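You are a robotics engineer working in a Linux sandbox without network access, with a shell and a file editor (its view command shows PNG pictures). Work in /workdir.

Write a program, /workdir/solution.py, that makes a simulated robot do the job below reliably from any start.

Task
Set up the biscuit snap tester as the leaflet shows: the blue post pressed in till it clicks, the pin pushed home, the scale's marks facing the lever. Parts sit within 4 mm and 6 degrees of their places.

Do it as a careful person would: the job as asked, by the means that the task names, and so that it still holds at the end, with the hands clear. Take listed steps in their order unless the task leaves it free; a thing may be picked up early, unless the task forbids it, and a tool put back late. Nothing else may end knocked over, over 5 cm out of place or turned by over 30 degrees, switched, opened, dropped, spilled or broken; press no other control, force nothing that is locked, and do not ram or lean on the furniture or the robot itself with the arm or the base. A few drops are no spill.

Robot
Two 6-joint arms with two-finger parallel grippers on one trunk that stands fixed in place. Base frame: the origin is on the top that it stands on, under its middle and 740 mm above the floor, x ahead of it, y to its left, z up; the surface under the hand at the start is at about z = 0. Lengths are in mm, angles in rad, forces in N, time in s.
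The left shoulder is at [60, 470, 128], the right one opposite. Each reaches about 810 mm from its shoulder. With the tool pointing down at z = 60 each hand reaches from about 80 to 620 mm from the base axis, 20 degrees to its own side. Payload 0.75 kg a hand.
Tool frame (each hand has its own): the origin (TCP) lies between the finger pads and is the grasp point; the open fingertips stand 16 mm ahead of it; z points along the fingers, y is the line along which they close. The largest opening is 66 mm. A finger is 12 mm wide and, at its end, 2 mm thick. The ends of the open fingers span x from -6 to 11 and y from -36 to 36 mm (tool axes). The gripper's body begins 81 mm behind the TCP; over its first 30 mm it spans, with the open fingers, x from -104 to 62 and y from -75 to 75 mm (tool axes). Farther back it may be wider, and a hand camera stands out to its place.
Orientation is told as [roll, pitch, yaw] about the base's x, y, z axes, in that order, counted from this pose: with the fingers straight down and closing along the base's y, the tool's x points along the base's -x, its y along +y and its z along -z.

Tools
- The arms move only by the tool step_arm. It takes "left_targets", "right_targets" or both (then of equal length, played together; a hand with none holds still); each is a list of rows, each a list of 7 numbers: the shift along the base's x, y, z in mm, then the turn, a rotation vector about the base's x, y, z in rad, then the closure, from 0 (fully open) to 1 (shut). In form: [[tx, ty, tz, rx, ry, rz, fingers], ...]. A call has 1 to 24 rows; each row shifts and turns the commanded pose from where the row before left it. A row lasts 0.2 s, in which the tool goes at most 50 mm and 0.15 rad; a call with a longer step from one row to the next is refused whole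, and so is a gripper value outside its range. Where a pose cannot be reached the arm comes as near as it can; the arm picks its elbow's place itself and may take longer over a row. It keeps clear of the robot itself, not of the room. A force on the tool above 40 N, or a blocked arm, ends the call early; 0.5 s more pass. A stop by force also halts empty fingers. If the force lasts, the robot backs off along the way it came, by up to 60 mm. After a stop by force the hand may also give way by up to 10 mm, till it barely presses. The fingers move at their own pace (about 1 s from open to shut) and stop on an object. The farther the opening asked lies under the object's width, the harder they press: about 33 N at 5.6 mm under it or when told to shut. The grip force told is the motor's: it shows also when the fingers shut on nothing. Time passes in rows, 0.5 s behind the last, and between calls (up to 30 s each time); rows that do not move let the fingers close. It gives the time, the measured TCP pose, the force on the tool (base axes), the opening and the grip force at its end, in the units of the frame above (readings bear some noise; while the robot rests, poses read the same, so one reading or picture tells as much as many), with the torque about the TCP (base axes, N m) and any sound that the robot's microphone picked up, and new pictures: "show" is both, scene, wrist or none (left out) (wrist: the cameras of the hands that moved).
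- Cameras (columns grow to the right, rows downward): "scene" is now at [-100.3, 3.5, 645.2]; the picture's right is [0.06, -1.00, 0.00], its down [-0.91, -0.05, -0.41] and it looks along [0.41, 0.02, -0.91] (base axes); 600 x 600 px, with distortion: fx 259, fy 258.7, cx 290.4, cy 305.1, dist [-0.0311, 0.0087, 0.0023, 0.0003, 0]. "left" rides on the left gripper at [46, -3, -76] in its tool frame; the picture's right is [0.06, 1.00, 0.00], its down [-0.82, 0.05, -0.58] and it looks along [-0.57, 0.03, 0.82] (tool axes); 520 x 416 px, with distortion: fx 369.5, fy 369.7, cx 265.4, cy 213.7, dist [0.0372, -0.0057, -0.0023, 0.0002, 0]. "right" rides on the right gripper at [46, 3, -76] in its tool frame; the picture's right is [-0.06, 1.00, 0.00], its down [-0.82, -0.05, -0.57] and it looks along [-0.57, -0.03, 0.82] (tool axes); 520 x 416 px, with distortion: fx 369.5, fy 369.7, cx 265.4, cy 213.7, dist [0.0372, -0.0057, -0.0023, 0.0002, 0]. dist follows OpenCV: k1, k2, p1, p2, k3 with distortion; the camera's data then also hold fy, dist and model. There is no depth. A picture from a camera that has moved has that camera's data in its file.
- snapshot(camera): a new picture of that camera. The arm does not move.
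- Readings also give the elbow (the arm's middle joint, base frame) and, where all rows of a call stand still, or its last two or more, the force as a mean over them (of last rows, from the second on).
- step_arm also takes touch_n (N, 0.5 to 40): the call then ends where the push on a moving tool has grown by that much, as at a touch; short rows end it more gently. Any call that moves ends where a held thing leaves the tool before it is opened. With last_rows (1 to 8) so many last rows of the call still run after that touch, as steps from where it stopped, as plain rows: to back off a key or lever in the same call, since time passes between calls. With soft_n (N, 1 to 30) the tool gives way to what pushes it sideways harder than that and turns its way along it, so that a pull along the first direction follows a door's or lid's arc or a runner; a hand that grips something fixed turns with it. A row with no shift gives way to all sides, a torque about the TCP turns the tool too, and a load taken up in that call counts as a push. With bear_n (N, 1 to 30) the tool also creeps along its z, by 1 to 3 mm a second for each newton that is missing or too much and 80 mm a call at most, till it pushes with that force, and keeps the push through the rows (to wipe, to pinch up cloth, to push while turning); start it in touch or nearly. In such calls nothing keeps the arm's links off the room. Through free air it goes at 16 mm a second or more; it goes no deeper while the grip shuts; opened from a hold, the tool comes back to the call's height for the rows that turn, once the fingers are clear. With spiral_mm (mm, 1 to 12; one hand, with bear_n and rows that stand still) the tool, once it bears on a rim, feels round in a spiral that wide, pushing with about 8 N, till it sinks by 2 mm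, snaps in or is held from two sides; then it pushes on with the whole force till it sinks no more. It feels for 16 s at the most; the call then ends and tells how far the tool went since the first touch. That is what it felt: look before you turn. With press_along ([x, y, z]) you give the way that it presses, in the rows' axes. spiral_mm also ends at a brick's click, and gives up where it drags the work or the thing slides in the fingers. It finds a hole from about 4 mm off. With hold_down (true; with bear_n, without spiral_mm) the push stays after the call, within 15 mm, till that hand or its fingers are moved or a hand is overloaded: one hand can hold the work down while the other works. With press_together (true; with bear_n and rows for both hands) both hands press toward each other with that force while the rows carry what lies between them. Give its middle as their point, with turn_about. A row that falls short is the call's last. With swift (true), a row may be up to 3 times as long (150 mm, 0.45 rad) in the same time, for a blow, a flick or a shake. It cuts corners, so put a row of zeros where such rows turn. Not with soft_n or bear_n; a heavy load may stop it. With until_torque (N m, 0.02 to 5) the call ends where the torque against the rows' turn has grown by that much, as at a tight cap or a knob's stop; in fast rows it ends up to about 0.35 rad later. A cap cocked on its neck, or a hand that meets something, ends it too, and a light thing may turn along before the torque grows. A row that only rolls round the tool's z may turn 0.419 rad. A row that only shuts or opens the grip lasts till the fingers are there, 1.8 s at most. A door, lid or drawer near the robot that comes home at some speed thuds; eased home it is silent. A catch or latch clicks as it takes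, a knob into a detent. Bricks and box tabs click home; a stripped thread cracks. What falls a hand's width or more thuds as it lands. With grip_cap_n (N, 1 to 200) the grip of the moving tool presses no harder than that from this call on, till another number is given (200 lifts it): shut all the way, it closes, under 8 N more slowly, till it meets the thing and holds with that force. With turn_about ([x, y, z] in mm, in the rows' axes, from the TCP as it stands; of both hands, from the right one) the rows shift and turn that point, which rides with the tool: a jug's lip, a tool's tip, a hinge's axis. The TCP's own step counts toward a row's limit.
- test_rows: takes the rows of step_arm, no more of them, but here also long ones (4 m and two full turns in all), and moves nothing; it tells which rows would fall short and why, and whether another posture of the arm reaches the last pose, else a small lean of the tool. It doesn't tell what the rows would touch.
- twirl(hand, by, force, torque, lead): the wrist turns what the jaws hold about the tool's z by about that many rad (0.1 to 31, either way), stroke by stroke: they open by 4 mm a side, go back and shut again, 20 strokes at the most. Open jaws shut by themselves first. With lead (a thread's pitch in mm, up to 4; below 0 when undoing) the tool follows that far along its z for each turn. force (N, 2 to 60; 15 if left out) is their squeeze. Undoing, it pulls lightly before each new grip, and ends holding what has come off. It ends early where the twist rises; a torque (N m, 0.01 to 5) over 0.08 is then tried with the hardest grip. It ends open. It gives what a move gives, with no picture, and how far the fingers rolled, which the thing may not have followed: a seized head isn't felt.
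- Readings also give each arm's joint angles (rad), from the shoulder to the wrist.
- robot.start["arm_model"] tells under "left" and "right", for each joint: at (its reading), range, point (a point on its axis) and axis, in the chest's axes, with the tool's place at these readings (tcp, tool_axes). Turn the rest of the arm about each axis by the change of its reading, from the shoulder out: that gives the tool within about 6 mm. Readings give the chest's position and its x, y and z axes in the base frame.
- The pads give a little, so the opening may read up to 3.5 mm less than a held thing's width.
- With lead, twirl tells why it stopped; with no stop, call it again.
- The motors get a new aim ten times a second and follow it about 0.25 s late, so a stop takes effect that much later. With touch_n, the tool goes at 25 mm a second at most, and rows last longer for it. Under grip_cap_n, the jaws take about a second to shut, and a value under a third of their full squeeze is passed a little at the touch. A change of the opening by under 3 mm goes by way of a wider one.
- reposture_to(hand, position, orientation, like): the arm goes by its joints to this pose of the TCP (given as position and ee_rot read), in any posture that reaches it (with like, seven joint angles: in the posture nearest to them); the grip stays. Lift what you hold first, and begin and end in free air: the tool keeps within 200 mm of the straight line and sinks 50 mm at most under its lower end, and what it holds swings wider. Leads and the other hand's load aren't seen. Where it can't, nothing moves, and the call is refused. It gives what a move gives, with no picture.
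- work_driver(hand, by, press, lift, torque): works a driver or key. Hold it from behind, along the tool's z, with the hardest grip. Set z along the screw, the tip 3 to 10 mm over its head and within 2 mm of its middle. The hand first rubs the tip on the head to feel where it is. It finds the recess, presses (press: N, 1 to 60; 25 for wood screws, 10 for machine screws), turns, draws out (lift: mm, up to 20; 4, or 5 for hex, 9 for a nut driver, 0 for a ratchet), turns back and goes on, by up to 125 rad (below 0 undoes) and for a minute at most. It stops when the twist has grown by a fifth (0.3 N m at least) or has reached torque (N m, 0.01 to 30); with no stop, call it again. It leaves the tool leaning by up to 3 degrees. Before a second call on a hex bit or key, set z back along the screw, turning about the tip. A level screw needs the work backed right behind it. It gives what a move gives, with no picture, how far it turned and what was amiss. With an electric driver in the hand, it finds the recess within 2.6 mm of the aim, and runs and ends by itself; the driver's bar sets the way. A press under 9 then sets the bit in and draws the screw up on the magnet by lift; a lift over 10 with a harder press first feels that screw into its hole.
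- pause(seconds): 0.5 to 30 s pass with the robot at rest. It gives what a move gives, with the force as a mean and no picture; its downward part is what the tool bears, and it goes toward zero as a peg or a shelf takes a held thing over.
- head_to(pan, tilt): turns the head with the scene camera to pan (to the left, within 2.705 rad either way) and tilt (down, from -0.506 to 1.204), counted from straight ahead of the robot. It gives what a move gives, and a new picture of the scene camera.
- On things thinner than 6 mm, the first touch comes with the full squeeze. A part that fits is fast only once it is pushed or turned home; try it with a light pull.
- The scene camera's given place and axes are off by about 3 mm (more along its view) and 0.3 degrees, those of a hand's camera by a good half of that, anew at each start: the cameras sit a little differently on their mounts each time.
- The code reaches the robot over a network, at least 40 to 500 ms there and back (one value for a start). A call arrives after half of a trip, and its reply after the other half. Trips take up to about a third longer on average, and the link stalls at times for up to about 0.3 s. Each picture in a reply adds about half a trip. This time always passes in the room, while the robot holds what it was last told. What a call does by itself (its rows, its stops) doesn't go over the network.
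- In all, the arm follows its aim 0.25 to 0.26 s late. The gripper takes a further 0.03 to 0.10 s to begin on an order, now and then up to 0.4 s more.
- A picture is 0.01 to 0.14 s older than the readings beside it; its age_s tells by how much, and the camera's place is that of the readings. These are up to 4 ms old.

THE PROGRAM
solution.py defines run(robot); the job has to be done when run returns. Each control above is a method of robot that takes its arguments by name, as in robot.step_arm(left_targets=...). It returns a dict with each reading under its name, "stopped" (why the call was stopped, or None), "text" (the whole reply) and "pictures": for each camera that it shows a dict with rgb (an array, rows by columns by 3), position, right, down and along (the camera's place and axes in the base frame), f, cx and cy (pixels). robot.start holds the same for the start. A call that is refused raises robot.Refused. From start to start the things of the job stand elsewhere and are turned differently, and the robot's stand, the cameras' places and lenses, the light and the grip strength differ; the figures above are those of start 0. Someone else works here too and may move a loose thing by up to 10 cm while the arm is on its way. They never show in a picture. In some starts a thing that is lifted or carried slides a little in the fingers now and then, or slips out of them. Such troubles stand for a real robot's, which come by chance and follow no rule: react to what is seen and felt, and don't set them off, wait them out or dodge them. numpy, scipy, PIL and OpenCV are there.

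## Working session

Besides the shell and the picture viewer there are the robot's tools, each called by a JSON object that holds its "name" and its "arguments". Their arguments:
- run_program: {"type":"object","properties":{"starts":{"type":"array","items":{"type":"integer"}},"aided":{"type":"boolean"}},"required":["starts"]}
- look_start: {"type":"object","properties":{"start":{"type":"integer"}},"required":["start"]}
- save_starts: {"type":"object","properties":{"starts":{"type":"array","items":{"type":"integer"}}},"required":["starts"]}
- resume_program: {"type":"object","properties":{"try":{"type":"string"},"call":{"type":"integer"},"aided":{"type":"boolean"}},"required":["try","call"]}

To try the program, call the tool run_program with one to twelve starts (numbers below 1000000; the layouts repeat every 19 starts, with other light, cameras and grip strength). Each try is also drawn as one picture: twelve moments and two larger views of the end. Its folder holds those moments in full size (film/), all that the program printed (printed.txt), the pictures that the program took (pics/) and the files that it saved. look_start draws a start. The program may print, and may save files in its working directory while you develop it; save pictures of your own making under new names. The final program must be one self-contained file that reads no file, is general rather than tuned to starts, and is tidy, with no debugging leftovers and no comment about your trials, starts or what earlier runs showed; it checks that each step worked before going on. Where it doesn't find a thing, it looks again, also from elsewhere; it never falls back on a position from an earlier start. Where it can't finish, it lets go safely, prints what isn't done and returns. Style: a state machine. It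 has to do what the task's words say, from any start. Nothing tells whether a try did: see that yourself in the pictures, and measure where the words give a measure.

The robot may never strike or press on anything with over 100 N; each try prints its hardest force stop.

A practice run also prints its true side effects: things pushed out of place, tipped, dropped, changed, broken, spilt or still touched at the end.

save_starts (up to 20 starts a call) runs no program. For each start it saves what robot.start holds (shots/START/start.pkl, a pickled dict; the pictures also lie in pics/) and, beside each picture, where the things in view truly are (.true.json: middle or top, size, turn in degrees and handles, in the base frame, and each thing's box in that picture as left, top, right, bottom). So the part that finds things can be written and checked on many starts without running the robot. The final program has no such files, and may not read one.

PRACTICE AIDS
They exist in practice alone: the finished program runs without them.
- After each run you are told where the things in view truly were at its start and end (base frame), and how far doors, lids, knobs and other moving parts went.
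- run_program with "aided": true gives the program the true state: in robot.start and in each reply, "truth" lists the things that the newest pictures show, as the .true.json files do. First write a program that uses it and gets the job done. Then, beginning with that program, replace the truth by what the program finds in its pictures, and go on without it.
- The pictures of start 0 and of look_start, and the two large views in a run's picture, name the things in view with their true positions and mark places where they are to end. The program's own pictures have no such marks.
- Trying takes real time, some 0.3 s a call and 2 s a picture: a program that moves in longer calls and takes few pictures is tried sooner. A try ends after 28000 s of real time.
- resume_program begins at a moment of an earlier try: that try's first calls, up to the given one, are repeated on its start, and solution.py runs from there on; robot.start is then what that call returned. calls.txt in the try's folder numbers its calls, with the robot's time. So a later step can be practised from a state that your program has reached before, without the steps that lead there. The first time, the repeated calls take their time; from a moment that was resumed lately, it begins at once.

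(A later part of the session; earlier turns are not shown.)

View /workdir/pics/m.png

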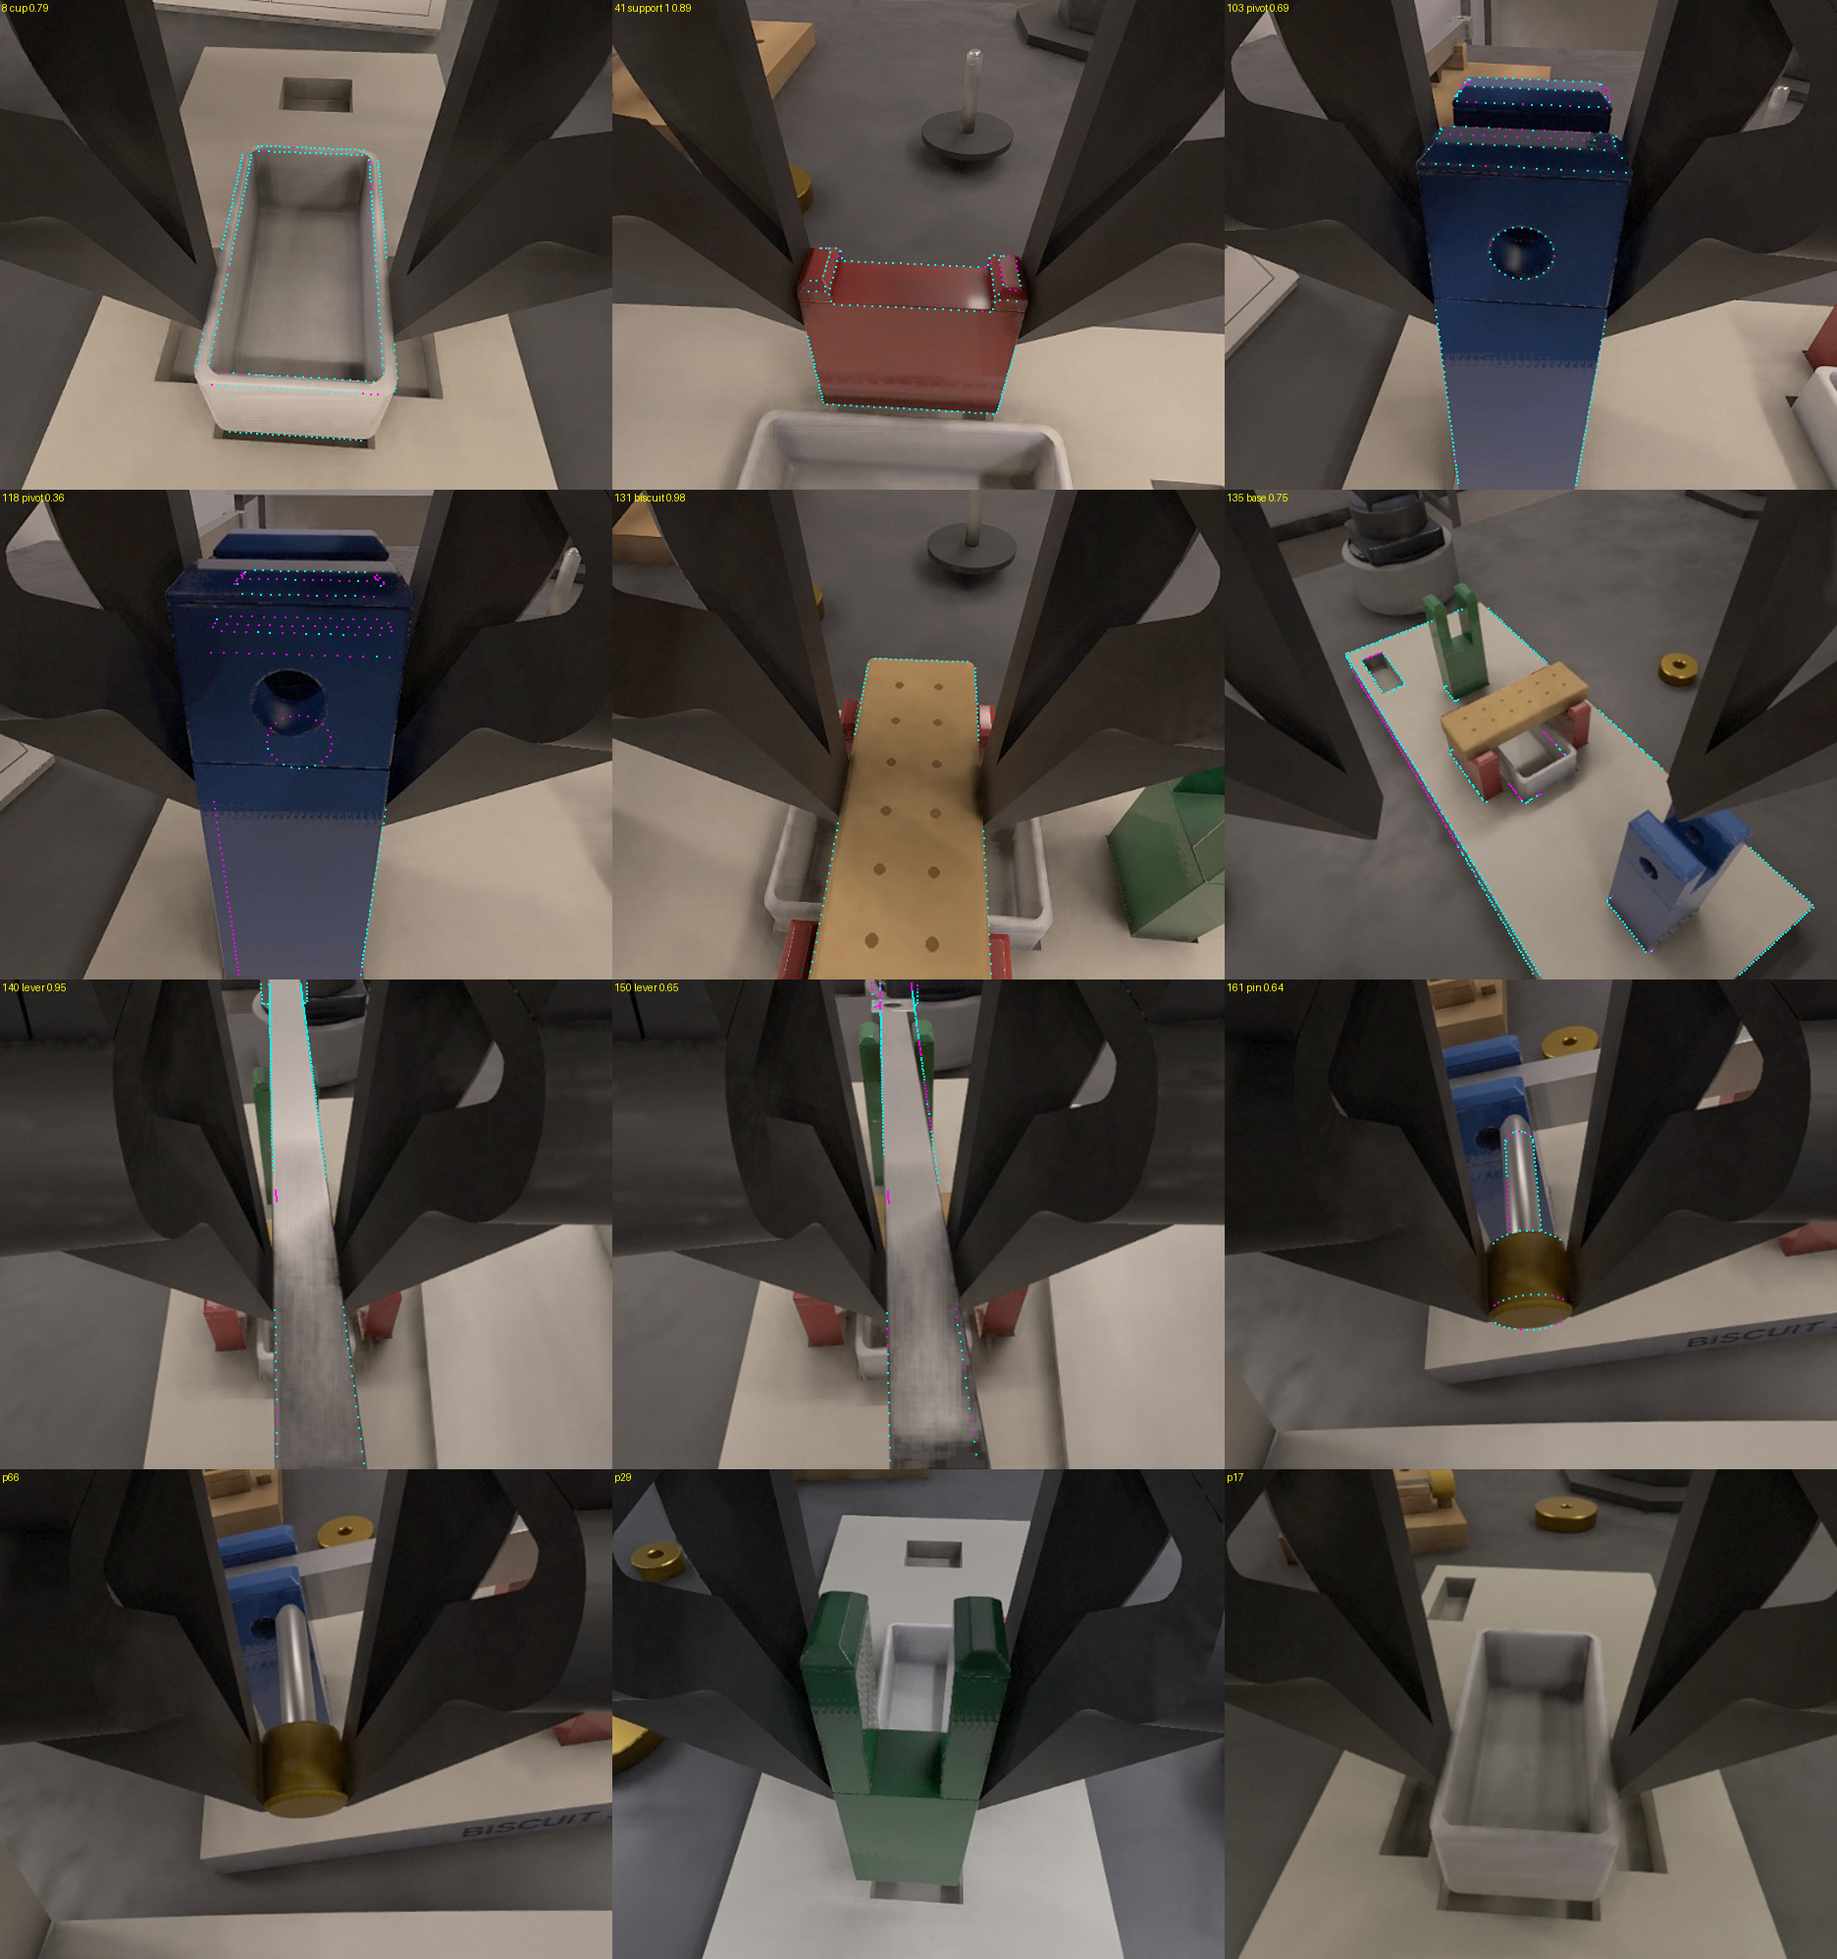

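```bash
cd /workdir && ls -la . src dev data runs && wc -l src/*.py
```

```text
.:
total 120
drwxr-xr-x  9 agent agent  4096 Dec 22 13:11 .
drwxr-xr-x 22 root  root   4096 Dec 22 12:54 ..
drwxr-xr-x  2 agent agent  4096 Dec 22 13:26 data
drwxr-xr-x  2 agent agent  4096 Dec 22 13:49 dev
drwxr-xr-x  2 agent agent  4096 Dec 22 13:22 pics
drwxr-xr-x 12 agent agent  4096 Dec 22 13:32 runs
drwxr-xr-x 21 agent agent  4096 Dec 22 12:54 shots
-rw-r--r--  1 agent agent 77846 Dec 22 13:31 solution.py
drwxr-xr-x  2 agent agent  4096 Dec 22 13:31 src
drwxr-xr-x  3 agent agent  4096 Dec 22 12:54 start0

data:
total 71436
drwxr-xr-x 2 agent agent     4096 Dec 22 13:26 .
drwxr-xr-x 9 agent agent     4096 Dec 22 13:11 ..
-rw-r--r-- 1 agent agent     8384 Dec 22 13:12 fit17.pkl
-rw-r--r-- 1 agent agent    44432 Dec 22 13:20 m17.pkl
-rw-r--r-- 1 agent agent   216070 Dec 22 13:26 tiny.pkl
-rw-r--r-- 1 agent agent 13168932 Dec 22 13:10 tri16.pkl
-rw-r--r-- 1 agent agent 13168905 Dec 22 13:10 tri17.pkl
-rw-r--r-- 1 agent agent 13168891 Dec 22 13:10 tri18.pkl
-rw-r--r-- 1 agent agent 33347477 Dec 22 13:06 views17.pkl

dev:
total 124
drwxr-xr-x 2 agent agent 4096 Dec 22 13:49 .
drwxr-xr-x 9 agent agent 4096 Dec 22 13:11 ..
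-rw-r--r-- 1 agent agent 1233 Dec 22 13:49 a.py
-rw-r--r-- 1 agent agent 1641 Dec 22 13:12 ba.py
-rw-r--r-- 1 agent agent  808 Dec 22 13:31 build.py
-rw-r--r-- 1 agent agent  667 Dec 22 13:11 f1.py
-rw-r--r-- 1 agent agent 1033 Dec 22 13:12 f2.py
-rw-r--r-- 1 agent agent  796 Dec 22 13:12 f3.py
-rw-r--r-- 1 agent agent 4950 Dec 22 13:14 f4.py
-rw-r--r-- 1 agent agent 1025 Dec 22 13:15 f5.py
-rw-r--r-- 1 agent agent 2131 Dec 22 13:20 f6.py
-rw-r--r-- 1 agent agent 1975 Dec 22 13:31 fake.py
-rw-r--r-- 1 agent agent 7469 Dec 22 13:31 foot.py
-rw-r--r-- 1 agent agent  857 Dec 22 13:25 h1.py
-rw-r--r-- 1 agent agent 2309 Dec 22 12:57 kin.py
-rw-r--r-- 1 agent agent  314 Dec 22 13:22 lay.py
-rwxr-xr-x 1 agent agent  356 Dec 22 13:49 lg
-rw-r--r-- 1 agent agent 2189 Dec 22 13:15 lib.py
-rw-r--r-- 1 agent agent  269 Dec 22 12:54 m.py
-rw-r--r-- 1 agent agent  663 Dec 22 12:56 mont.py
-rw-r--r-- 1 agent agent  336 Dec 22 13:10 p3.py
-rw-r--r-- 1 agent agent  373 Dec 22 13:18 p4.py
-rw-r--r-- 1 agent agent 1364 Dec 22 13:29 pl.py
-rw-r--r-- 1 agent agent 1013 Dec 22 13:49 sv.py
-rw-r--r-- 1 agent agent  962 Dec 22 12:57 t1.py
-rw-r--r-- 1 agent agent 1930 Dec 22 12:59 t2.py
-rw-r--r-- 1 agent agent  822 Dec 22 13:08 t3.py
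-rw-r--r-- 1 agent agent  694 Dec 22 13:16 t4.py
-rw-r--r-- 1 agent agent  929 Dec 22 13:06 v.py

runs:
total 48
drwxr-xr-x 12 agent agent 4096 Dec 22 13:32 .
drwxr-xr-x  9 agent agent 4096 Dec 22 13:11 ..
drwxr-xr-x  4 agent agent 4096 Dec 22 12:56 003_start11
drwxr-xr-x  4 agent agent 4096 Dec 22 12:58 004_start4
drwxr-xr-x  4 agent agent 4096 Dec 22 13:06 005_start17
drwxr-xr-x  4 agent agent 4096 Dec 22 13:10 006_start16
drwxr-xr-x  4 agent agent 4096 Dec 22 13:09 006_start17
drwxr-xr-x  4 agent agent 4096 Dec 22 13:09 006_start18
drwxr-xr-x  4 agent agent 4096 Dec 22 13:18 007_start16
drwxr-xr-x  4 agent agent 4096 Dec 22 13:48 008_start11
drwxr-xr-x  4 agent agent 4096 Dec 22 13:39 008_start12
drwxr-xr-x  4 agent agent 4096 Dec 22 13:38 008_start2

src:
total 96
drwxr-xr-x 2 agent agent  4096 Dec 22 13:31 .
drwxr-xr-x 9 agent agent  4096 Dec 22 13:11 ..
-rw-r--r-- 1 agent agent  1969 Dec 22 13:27 10_math.py
-rw-r--r-- 1 agent agent  2896 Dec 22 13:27 15_kinematics.py
-rw-r--r-- 1 agent agent  7920 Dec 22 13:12 20_shapes.py
-rw-r--r-- 1 agent agent  3408 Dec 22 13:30 21_models.py
-rw-r--r-- 1 agent agent  5578 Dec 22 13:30 22_parts.py
-rw-r--r-- 1 agent agent 12040 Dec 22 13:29 30_vision.py
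-rw-r--r-- 1 agent agent  3216 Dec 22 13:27 40_belief.py
-rw-r--r-- 1 agent agent  1545 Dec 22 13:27 45_world.py
-rw-r--r-- 1 agent agent 10455 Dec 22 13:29 50_arm.py
-rw-r--r-- 1 agent agent  4987 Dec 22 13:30 60_plan.py
-rw-r--r-- 1 agent agent  3485 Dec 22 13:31 70_eyes.py
-rw-r--r-- 1 agent agent 12857 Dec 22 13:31 80_job.py
   79 src/10_math.py
   56 src/15_kinematics.py
  150 src/20_shapes.py
   57 src/21_models.py
  135 src/22_parts.py
  226 src/30_vision.py
   70 src/40_belief.py
   35 src/45_world.py
  197 src/50_arm.py
   94 src/60_plan.py
   65 src/70_eyes.py
  308 src/80_job.py
 1472 total
```

```bash
cd /workdir && cat src/10_math.py src/15_kinematics.py src/20_shapes.py
```

```text
"""Sets up the biscuit snap tester, part by part, in the leaflet's order.

Edge models of the parts are laid onto the camera pictures. One Kalman filter holds where the things are and how far
the arms' readings are off. The state machine at the end (Job) fetches, seats and checks each part.
"""
from dataclasses import dataclass
from enum import Enum, auto
from functools import cache
from itertools import product

import cv2
import numpy as np
from scipy.spatial.transform import Rotation

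X, Y, Z = np.eye(3)
DEG = np.pi / 180
DOWN = np.diag([-1.0, 1.0, -1.0])


# ---------------------------------------------------------------- poses (4 x 4, mm and rad)

def rot(vector):
    return cv2.Rodrigues(np.array(vector, float))[0]


def rotvec(matrix):
    return Rotation.from_matrix(matrix).as_rotvec()


def pose(position=(0, 0, 0), axes=np.eye(3)):
    T = np.eye(4)
    T[:3, :3], T[:3, 3] = axes, position
    return T


def turn(vector):
    return pose(axes=rot(vector))


def skew(vector):
    return np.cross(np.eye(3), vector)


def inv(T):
    return np.linalg.inv(T)


def carry(T, points):
    """Points taken from the frame T into its parent frame."""
    return np.asarray(points) @ T[:3, :3].T + T[:3, 3]


def nudge(T, step):
    """T shifted by step[:3] and turned about its own origin by step[3:], in the parent's axes."""
    return pose(T[:3, 3] + step[:3], rot(step[3:]) @ T[:3, :3])


def offset(T, origin):
    """The step that nudges origin to T."""
    return np.r_[T[:3, 3] - origin[:3, 3], rotvec(T[:3, :3] @ origin[:3, :3].T)]


def norm(vectors):
    return np.linalg.norm(vectors, axis=-1)


def unit(vectors):
    return vectors / np.maximum(norm(vectors), 1e-9)[..., None]


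def ramp(value, low, high):
    return np.clip((value - low) / (high - low), 0, 1)


def spread(shift, angle):
    """Covariance of a pose from its deviations in mm and degrees."""
    return np.diag(np.r_[np.ones(3) * shift, np.ones(3) * angle * DEG] ** 2)


# ---------------------------------------------------------------- arm geometry

class Chain:
    """An arm's six joints: waist, shoulder, elbow, forearm roll, wrist pitch, wrist roll."""

    CRANK, UPPER, FORE, HAND, REACH = 59.5, 300.0, 300.0, 200.0, 595.0
    AXES = (Z, Y, Y, Z, Y, Z)
    LOW = np.array([-2.2, -1.6, 0.1, -2.2, 0.25, -2.9])
    HIGH = np.array([2.2, 1.17, 2.9, 2.2, 2.12, 2.9])
    SPARE = np.array([0.1, 0.03, 0.1, 0.1, 0.06, 0.13])

    def __init__(self, shoulder):
        self.shoulder = np.array(shoulder, float)
        self.links = [pose(shift) for shift in
                      (self.shoulder, 0 * Z, (self.CRANK, 0, self.UPPER), self.FORE * Z, 0 * Z, 0 * Z, self.HAND * Z)]

    def frames(self, q, links):
        """The frame behind each joint, then the tool's."""
        frames = [np.eye(4)]
        for link, axis, angle in zip(links, self.AXES, q):
            frames.append(frames[-1] @ link @ turn(axis * angle))
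        return frames[1:] + [frames[-1] @ links[-1]]

    def tool(self, q):
        return self.frames(q, self.links)[-1]

    def wrist(self, T):
        return T[..., :3, 3] - self.HAND * T[..., :3, 2] - self.shoulder

    def joints(self, T):
        """Joint angles for one tool pose or an array of them."""
        x, y, z = np.moveaxis(self.wrist(T), -1, 0)
        upper, crank = np.hypot(self.CRANK, self.UPPER), np.arctan2(self.CRANK, self.UPPER)
        bend = np.arccos(np.clip((x * x + y * y + z * z - upper ** 2 - self.FORE ** 2) / (2 * upper * self.FORE), -1, 1))
        rise = np.arctan2(np.hypot(x, y), z) - np.arctan2(self.FORE * np.sin(bend), upper + self.FORE * np.cos(bend))
        waist, slope = np.arctan2(y, x), rise + bend
        across = np.stack([-np.sin(waist), np.cos(waist), 0 * waist], -1)
        along = np.stack([np.cos(waist) * np.sin(slope), np.sin(waist) * np.sin(slope), np.cos(slope)], -1)
        M = np.stack([np.cross(across, along), across, along], -2) @ T[..., :3, :3]
        return np.stack([waist, rise - crank, bend + crank, np.arctan2(M[..., 1, 2], M[..., 0, 2]),
                         np.arccos(np.clip(M[..., 2, 2], -1, 1)), np.arctan2(M[..., 2, 1], -M[..., 2, 0])], -1)

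    def strain(self, T):
        """A cost that grows near the ends of the arm's reach and is infinite beyond them."""
        q, reach = self.joints(T), norm(self.wrist(T))
        room = np.minimum(q - self.LOW, self.HIGH - q).min(-1)
        cost = 2 * ramp(reach, 540, self.REACH) ** 2 + ramp(reach, 260, 180) + ramp(room, 0.2, 0)
        return np.where((room > 0) & (reach < self.REACH), cost, np.inf)

    def nearest(self, T):
        """Joint angles that come as near to a tool pose as the arm can."""
        wrist = self.wrist(T)
        beyond = unit(wrist) * max(norm(wrist) - self.REACH - 4, 0)
        return np.clip(self.joints(pose(-beyond) @ T), self.LOW - self.SPARE, self.HIGH + self.SPARE)


# ---------------------------------------------------------------- shapes

class Block:
    """A box; with an axis, the cylinder that fills it. A hollow one is cut out of the others."""

    def __init__(self, xs, ys, zs, axis=None, fillet=0.0, hollow=False, colour=None, corner=None):
        self.low, self.high = np.array([s if np.ndim(s) else (-s / 2, s / 2) for s in (xs, ys, zs)], float).T
        self.middle, self.half = (self.low + self.high) / 2, (self.high - self.low) / 2
        self.axis, self.fillet, self.hollow, self.colour = axis, fillet, hollow, colour
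        self.corner = fillet if corner is None else corner

    def distance(self, points):
        d = np.abs(points - self.middle)
        if self.axis is None:
            d = d - self.half
        else:
            a, b, c = np.roll([0, 1, 2], -self.axis)
            d = np.stack([d[..., a] - self.half[a], np.hypot(d[..., b], d[..., c]) - self.half[b]], -1)
        return norm(np.maximum(d, 0)) + np.minimum(d.max(-1), 0)

    def span(self, eye, rays, grow):
        """Where the rays eye + t * ray, t from 0 to 1, enter and leave the block."""
        half, eye = np.maximum(self.half + grow, 0.01), eye - self.middle
        rays = np.where(np.abs(rays) < 1e-9, 1e-9, rays)
        t0, t1 = (-half - eye) / rays, (half - eye) / rays
        enter, leave = np.minimum(t0, t1).max(1), np.maximum(t0, t1).min(1)
        if self.axis is not None:
            flat = np.arange(3) != self.axis
            a, b = (rays[:, flat] ** 2).sum(1), rays[:, flat] @ eye[flat]
            root = np.sqrt(np.maximum(b * b - a * (eye[flat] @ eye[flat] - half[flat][0] ** 2), 0))
            enter, leave = np.maximum(enter, (-b - root) / a), np.minimum(leave, (root - b) / a)
        return np.maximum(enter, 0), np.minimum(leave, 1)

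    def rims(self, pitch):
        """Points on the edges, each with the normals of its two faces and its fillet."""
        axes = np.eye(3)
        if self.axis is not None:
            a, b, c = np.roll([0, 1, 2], -self.axis)
            for end in (axes[a], -axes[a]):
                for angle in np.linspace(0, 2 * np.pi, max(24, int(6.3 * self.half[b] / pitch)), endpoint=False):
                    out = np.cos(angle) * axes[b] + np.sin(angle) * axes[c]
                    yield self.middle + (out + end) * self.half, out, end, self.fillet
            return
        for a, b, c in ((0, 1, 2), (1, 2, 0), (2, 0, 1)):
            length = max(self.half[a] - max(0.8, self.fillet if a == 2 else self.corner), 0)
            for u in (axes[b], -axes[b]):
                for w in (axes[c], -axes[c]):
                    for along in np.linspace(-length, length, max(2, int(2 * self.half[a] / pitch + 0.4))):
                        yield (self.middle + along * axes[a] + (u + w) * self.half, u, w,
                               self.corner if a == 2 else self.fillet)


class Wedge:
    """A box that tapers along z: two sections, each given as (z, xs, ys)."""

    axis, hollow = None, False

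    def __init__(self, first, second, colour=None):
        self.colour = colour
        self.corners = np.array([[(xs[i], ys[j], z) for i, j in ((0, 0), (1, 0), (1, 1), (0, 1))]
                                 for z, xs, ys in (first, second)], float)
        a, b = self.corners
        self.low, self.high = self.corners.min((0, 1)), self.corners.max((0, 1))
        self.normals = np.r_[unit(np.cross(np.roll(a, -1, 0) - a, b - a)), [-Z, Z]]
        self.levels = (self.normals * np.r_[a, a[:1], b[:1]]).sum(1)

    def distance(self, points):
        beyond = norm(np.maximum(np.maximum(self.low - points, points - self.high), 0))
        faces = (points @ self.normals.T - self.levels).max(-1)
        return np.where(beyond > 0, np.maximum(faces, beyond), faces)

    def span(self, eye, rays, grow):
        rate = rays @ self.normals.T
        t = (self.levels + grow - self.normals @ eye) / np.where(np.abs(rate) < 1e-9, 1e-9, rate)
        return np.where(rate <= -1e-9, t, 0).max(1).clip(0), np.where(rate > -1e-9, t, 1).min(1).clip(None, 1)

    def rims(self, pitch):
        (a, b), n = self.corners, self.normals
        for i in range(4):
            for start, end, u, w in ((a[i], b[i], n[(i - 1) % 4], n[i]), (a[i], a[(i + 1) % 4], n[i], n[4]),
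                                     (b[i], b[(i + 1) % 4], n[i], n[5])):
                for point in np.linspace(start, end, int(norm(end - start) / pitch) + 2)[1:-1]:
                    yield point, u, w, 0.0


class Shape:
    """A thing made of blocks, with the edges that a camera can see of it."""

    PITCH = 1.5

    def __init__(self, colour, *blocks):
        self.colour = colour
        self.solids = [b for b in blocks if not b.hollow]
        self.hollows = [b for b in blocks if b.hollow]
        self.low = np.min([b.low for b in self.solids], 0)
        self.high = np.max([b.high for b in self.solids], 0)
        self.middle, self.radius = (self.low + self.high) / 2, norm(self.high - self.low) / 2
        rims = [rim + (b.colour or colour,) for b in blocks for rim in b.rims(self.PITCH)]
        point, u, w, fillet, colours = (np.array(column) for column in zip(*rims))
        signs = np.array([(1, 1), (1, -1), (-1, 1), (-1, -1)])
        filled = np.stack([self.holds(point + 0.2 * (a * u + b * w)) for a, b in signs], 1)
        keep = filled.sum(1) == 1
        sign = -signs[filled.argmax(1)]
        self.point, self.fillet, self.colours = point[keep], fillet[keep], colours[keep]
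        self.u, self.w = (u * sign[:, :1])[keep], (w * sign[:, 1:])[keep]
        self.flanks = [b for b in self.solids if b.axis is not None]

    def distance(self, points):
        return np.min([b.distance(points) for b in self.solids], 0)

    def holds(self, points):
        inside = self.distance(points) < 0
        for block in self.hollows:
            inside &= block.distance(points) > 0
        return inside

    def hides(self, eye, points, grow):
        rays, hidden = points - eye, np.zeros(len(points), bool)
        gaps = [b.span(eye, rays, 0.3 - min(grow, 0)) for b in self.hollows]
        for block in self.solids:
            enter, leave = block.span(eye, rays, min(grow, 0) if gaps else grow)
            depth = leave - enter
            for a, b in gaps:
                depth = depth - np.maximum(np.minimum(b, leave) - np.maximum(a, enter), 0)
            hidden |= depth > 1e-4
        return hidden

    def outline(self, eye):
        """Visible edge points with their tangents, outward normals, colours and whether they are contours."""
        sight = unit(eye - self.point)
        a, b = (self.u * sight).sum(1), (self.w * sight).sum(1)
        seen, contour = np.maximum(a, b) > 0.05, np.minimum(a, b) < 0.05
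        out = unit(np.where(contour[:, None], np.abs(b)[:, None] * self.u + np.abs(a)[:, None] * self.w,
                            self.u + self.w))
        point = self.point + self.fillet[:, None] * (out - self.u - self.w)
        rows = [[v[seen] for v in (point, np.cross(self.u, self.w), out, self.colours, contour)]]
        for block in self.flanks:
            axis, radius = np.eye(3)[block.axis], block.half[block.axis - 1]
            toward = (eye - block.middle) * (1 - axis)
            lean = min(radius / max(norm(toward), 1e-6), 1)
            along = np.arange(1 - block.half[block.axis], block.half[block.axis] - 0.9, self.PITCH)
            for side in (1, -1) if lean < 1 else ():
                out = lean * unit(toward) + side * np.sqrt(1 - lean ** 2) * np.cross(axis, unit(toward))
                rows.append([block.middle + radius * out + along[:, None] * axis]
                            + [np.repeat([v], len(along), 0) for v in (axis, out, block.colour or self.colour, True)])
        rows = [np.concatenate(column) for column in zip(*rows)]
        free = ~self.hides(eye, rows[0] + 0.9 * rows[2], -0.3)
        return [column[free] for column in rows]
```

```bash
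cd /workdir && cat src/21_models.py src/22_parts.py
```

```text
def pocket(x, y, length, width):
    return Block((x - length / 2, x + length / 2), (y - width / 2, y + width / 2), (5, 20), hollow=True)


def prong(xs, ys, foot, top, chamfer):
    inset = [(a + chamfer + 0.05, b - chamfer - 0.05) for a, b in (xs, ys)]
    return Block(xs, ys, (foot, top - chamfer)), Wedge((top - chamfer, xs, ys), (top, *inset))


def fork(length, width, floor, top):
    xs = (-length / 2, length / 2)
    return (Block(length, width, (0, floor)), *prong(xs, (-width / 2, -6.8), floor, top, 1.9),
            *prong(xs, (6.8, width / 2), floor, top, 1.9))


def disc(width, height):
    return Shape("brass", Block(width, width, (0, height), axis=2), Block(9.7, 9.7, (0, height), axis=2, hollow=True))


@cache
def fingers(width):
    near = width / 2
    return Shape("dark", *(Wedge((-60, (-14.5, 26.8), sorted((s * near, s * (near + 22.2)))),
                                 (16.3, (-1.6, 8.4), sorted((s * near, s * (near + 2))))) for s in (1, -1)))


SHAPES = {
    "base": Shape("white", Block(310, 120, (0, 20)), pocket(-115, 0, 27, 33), pocket(0, 0, 71, 39),
                  pocket(0, 31, 45, 13), pocket(0, -31, 45, 13), pocket(68, 0, 17, 29), pocket(118, 44, 45, 17)),
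    "cup": Shape("white", Block(70, 38, (0, 28), fillet=1.2, corner=4),
                 Block(64, 32, (3, 28), hollow=True, fillet=1.2, corner=1.5)),
    "support": Shape("red", Block(44, 12, (0, 40)), *prong((-22, -15.7), (-6, 6), 40, 45, 1.4),
                     *prong((15.7, 22), (-6, 6), 40, 45, 1.4)),
    "guide": Shape("green", *fork(16, 28, 48.7, 85)),
    "pivot": Shape("blue", *fork(26, 32, 62.5, 87), Block(8.9, 32, (67.55, 76.45), axis=1, hollow=True)),
    "scale": Shape("white", Block(44, 16, (0, 21), fillet=0.3), Block(44, 6, (21, 100), fillet=0.8)),
    "biscuit": Shape("wood", Block(29, 82, (0, 11), fillet=1.8, corner=2)),
    "rest": Shape("wood", Block(60, 100, (0, 3))),
    "lever": Shape("metal", Block((-117.7, 119.5), 12, 18), Block((-139.5, -117.7), 26, 18, colour="dark"),
                   Block((119.5, 139.5), 20, 18), Wedge((-21, (8.5, 14.5), (-6, 6)), (-9, (3, 20), (-6, 6)), "dark"),
                   Block((125, 134), 9, 18, axis=2, hollow=True), Block((-108, -99), 12, 9, axis=1, hollow=True)),
    "pin": Shape("brass", Block(18, (-16, 0), 18, axis=1, fillet=1.2),
                 Block(7.8, (0, 38), 7.8, axis=1, fillet=2.7, colour="metal")),
    "holder": Shape("wood", Block(200, 120, (0, 18)), Block((41.5, 50.5), (-34.5, -25.5), (3, 18), axis=2, hollow=True),
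                    Block((-81, -67), (21, 49), (18, 34)), Block((67, 81), (21, 49), (18, 34)),
                    Block((-75, -55), (-38, -8), (18, 30))),
    "carrier": Shape("dark", Block(52, 52, (12, 16), axis=2), Block(8, 8, (16, 60), axis=2, fillet=2.7, colour="metal"),
                     Block(8, 8, (0, 12), axis=2, colour="metal")),
    "large": disc(50, 12), "medium": disc(37, 11.8), "small": disc(28, 10.6),
    "leaflet": Shape("white", Wedge((0, (-210, 210), (-97, 97)), (265, (-210, 210), (34, 39)))),
    "mast": Shape("metal", Block(112, 112, (0, 60), axis=2), Block(80, 80, (60, 115), axis=2),
                  Wedge((115, (-30, 22), (-22, 22)), (560, (-115, -60), (-22, 22)))),
    "stand": Shape("dark", Block((-200, 40), 204, (0, 20)), Block(210, 210, (0, 20), axis=2),
                   Block(150, 150, (20, 80), axis=2), Block(110, 110, (80, 160), axis=2)),
}


# ---------------------------------------------------------------- how the parts are held and where they go

PAD_X, TIP_Z = 3.4, 16.3  # the fingers' middle line and their ends in the tool frame
LEANS = (-45, -35, -25, -15, -5, 5, 12, 19, 26, 33, 39, 45)


@dataclass
class Hold:
    """A way to hold a part: the tool's pose in the part's frame, the width gripped, and how poor a hold it is."""

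    T: np.ndarray
    width: float
    cost: float


def holds(width, point, depths, yaws=(0,), back=0.0, cost=0.0, leans=LEANS):
    """Holds whose fingers pass through a point, at every lean; a lean above zero lowers the camera."""
    return [Hold(pose(point, rot(Z * yaw * DEG) @ DOWN) @ pose(back * X, rot(-Y * lean * DEG))
                 @ pose((-PAD_X, 0, depth - TIP_Z)), width, cost + 0.08 * (max(depths) - depth))
            for yaw, lean, depth in product(yaws, leans, depths)]


def rightings(width, heights, depth, yaw=0):
    """Holds for a part that has fallen over."""
    return [hold for z in heights for hold in holds(width, (0, 0, z), (depth,), (yaw,), 0, 1.5, (-90, -45, 45, 90))]


def spins(axis, count):
    return np.array([turn(axis * 2 * np.pi * k / count) for k in range(count)])


@dataclass
class Kind:
    """A kind of part: the turns that leave it the same, and its holds."""

    twins: np.ndarray
    holds: list


KINDS = {
    "cup": Kind(spins(Z, 2), holds(38, (0, 0, 23), (6, 4), back=14)),
    "support": Kind(spins(Z, 2), holds(12, (0, 0, 35), (5,), back=6) + holds(44, (0, 0, 32), (10,), (90,), cost=0.4)),
    "guide": Kind(spins(Z, 2), holds(28, (0, 0, 52), (16,)) + holds(16, (0, 0, 40), (12,), (90,), cost=0.2)
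                  + rightings(28, (10, 25, 42), 2.5) + rightings(16, (10, 36), 7, 90)),
    "pivot": Kind(spins(Z, 2), holds(32, (0, 0, 52), (16,)) + holds(26, (0, 0, 50), (14,), (90,), cost=0.2)
                  + rightings(32, (10, 25, 45), 7) + rightings(26, (10, 45), 10, 90)),
    "biscuit": Kind(spins(Z, 2), holds(29, (0, 0, 5.5), (9, 3), (90,))),
    "lever": Kind(spins(Z, 1), holds(12, (-35, 0, 0), (11,), (0, 180))),
    "pin": Kind(spins(Y, 36), holds(18, (0, -10, 0), (5,), (90,))),
    "scale": Kind(spins(Z, 1), holds(6, (0, 0, 68), (16,), (0, 180), back=8)
                  + holds(44, (0, 0, 65), (16,), (90, 270), cost=0.4)),
    "carrier": Kind(spins(Z, 24), holds(8, (0, 0, 38), (14,))),
    "large": Kind(spins(Z, 24), holds(50, (0, 0, 6), (4.5, 3, 1.5))),
    "medium": Kind(spins(Z, 24), holds(37, (0, 0, 6), (4.5, 3, 1.5))),
    "small": Kind(spins(Z, 24), holds(28, (0, 0, 6), (4.5, 3, 1.5))),
}


@dataclass
class Step:
    """A step of the leaflet: a part, the thing that takes it, its seat there, and its way in from the first touch."""

    part: str
    host: str
    seat: tuple
    depth: float
    way: tuple = (0, 0, -1)


STEPS = (
    Step("cup", "base", (0, 0, 5), 15),
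    Step("support 1", "base", (0, 31, 5), 15),
    Step("support 2", "base", (0, -31, 5), 15),
    Step("guide", "base", (68, 0, 5), 15),
    Step("pivot", "base", (-115, 0, 5), 15),
    Step("biscuit", "base", (0, 0, 45), 5),
    Step("lever", "base", (-11.5, 0, 77), 24),
    Step("pin", "pivot", (0, -16, 72), 38, (0, 1, 0)),
    Step("scale", "base", (118, 44, 5), 15),
    Step("carrier", "lever", (129.5, 0, -3), 12),
    Step("large", "carrier", (0, 0, 16), 44),
    Step("medium", "carrier", (0, 0, 28), 32),
    Step("small", "carrier", (0, 0, 39.8), 20.2),
)


def kind_of(name):
    return name.split()[0]


@cache
def hand_balls(opening):
    """Balls (x, y, z, radius) in the tool frame that cover the fingers, the gripper, its camera and the wrist."""
    balls = [(*(a + (b - a) * share), 0.7 + 5 * share) for finger in fingers(opening).solids
             for b, a in zip(*finger.corners) for share in (0, 0.1, 0.2, 0.35, 0.5, 0.65, 0.8, 1)]
    balls += [(x, y, -88, 17) for x in (-12, 22) for y in range(-60, 61, 20)]
    balls += [(x, y, z, 17) for x in (-89, -68, -45) for y in (-12, 12) for z in (-98, -125)]
    balls += [(50, y, z, 17) for y in (-10, 10) for z in (-86, -105)]
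    return np.array(balls + [(0, 0, z, 38) for z in (-130, -165, -200)])


@cache
def part_balls(kind):
    points = SHAPES[kind].point
    _, first = np.unique(np.round(points / 7), axis=0, return_index=True)
    return np.c_[points[first], np.zeros(len(first))]


def resting(kind, *tilts):
    """The poses in which a part lies on the table when tilted by these rotation vectors (degrees)."""
    poses = [turn(np.array(tilt) * DEG) for tilt in tilts]
    return [pose(-Z * carry(T, SHAPES[kind].point)[:, 2].min()) @ T for T in poses]


RESTS = {
    "cup": resting("cup", 0 * X, 90 * X, 90 * Y, 180 * X),
    "support": resting("support", 0 * X, 90 * X, 90 * Y),
    "guide": resting("guide", 0 * X, 90 * Y, 90 * X),
    "pivot": resting("pivot", 0 * X, 90 * Y, 90 * X),
    "biscuit": resting("biscuit", 0 * X),
    "lever": resting("lever", -4.6 * Y),
    "pin": resting("pin", -7.5 * X, 90 * X),
    "scale": resting("scale", 0 * X, 93.6 * X, -93.6 * X),
    "carrier": resting("carrier", 0 * X, 28.6 * X, 116.6 * X),
    "large": resting("large", 0 * X), "medium": resting("medium", 0 * X), "small": resting("small", 0 * X),
}


def headings(kind, rest, pitch):
    """A resting pose turned about the vertical in steps of pitch degrees, without repeats."""
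    twins = KINDS[kind].twins if kind in KINDS else spins(Z, 1)
    repeats = ((rest @ twins)[:, 2, :3] @ rest[2, :3] > 0.9999).sum()
    return [turn(Z * angle * DEG) @ rest for angle in np.arange(0, 359 / repeats if repeats < 5 else 1, pitch)]
```

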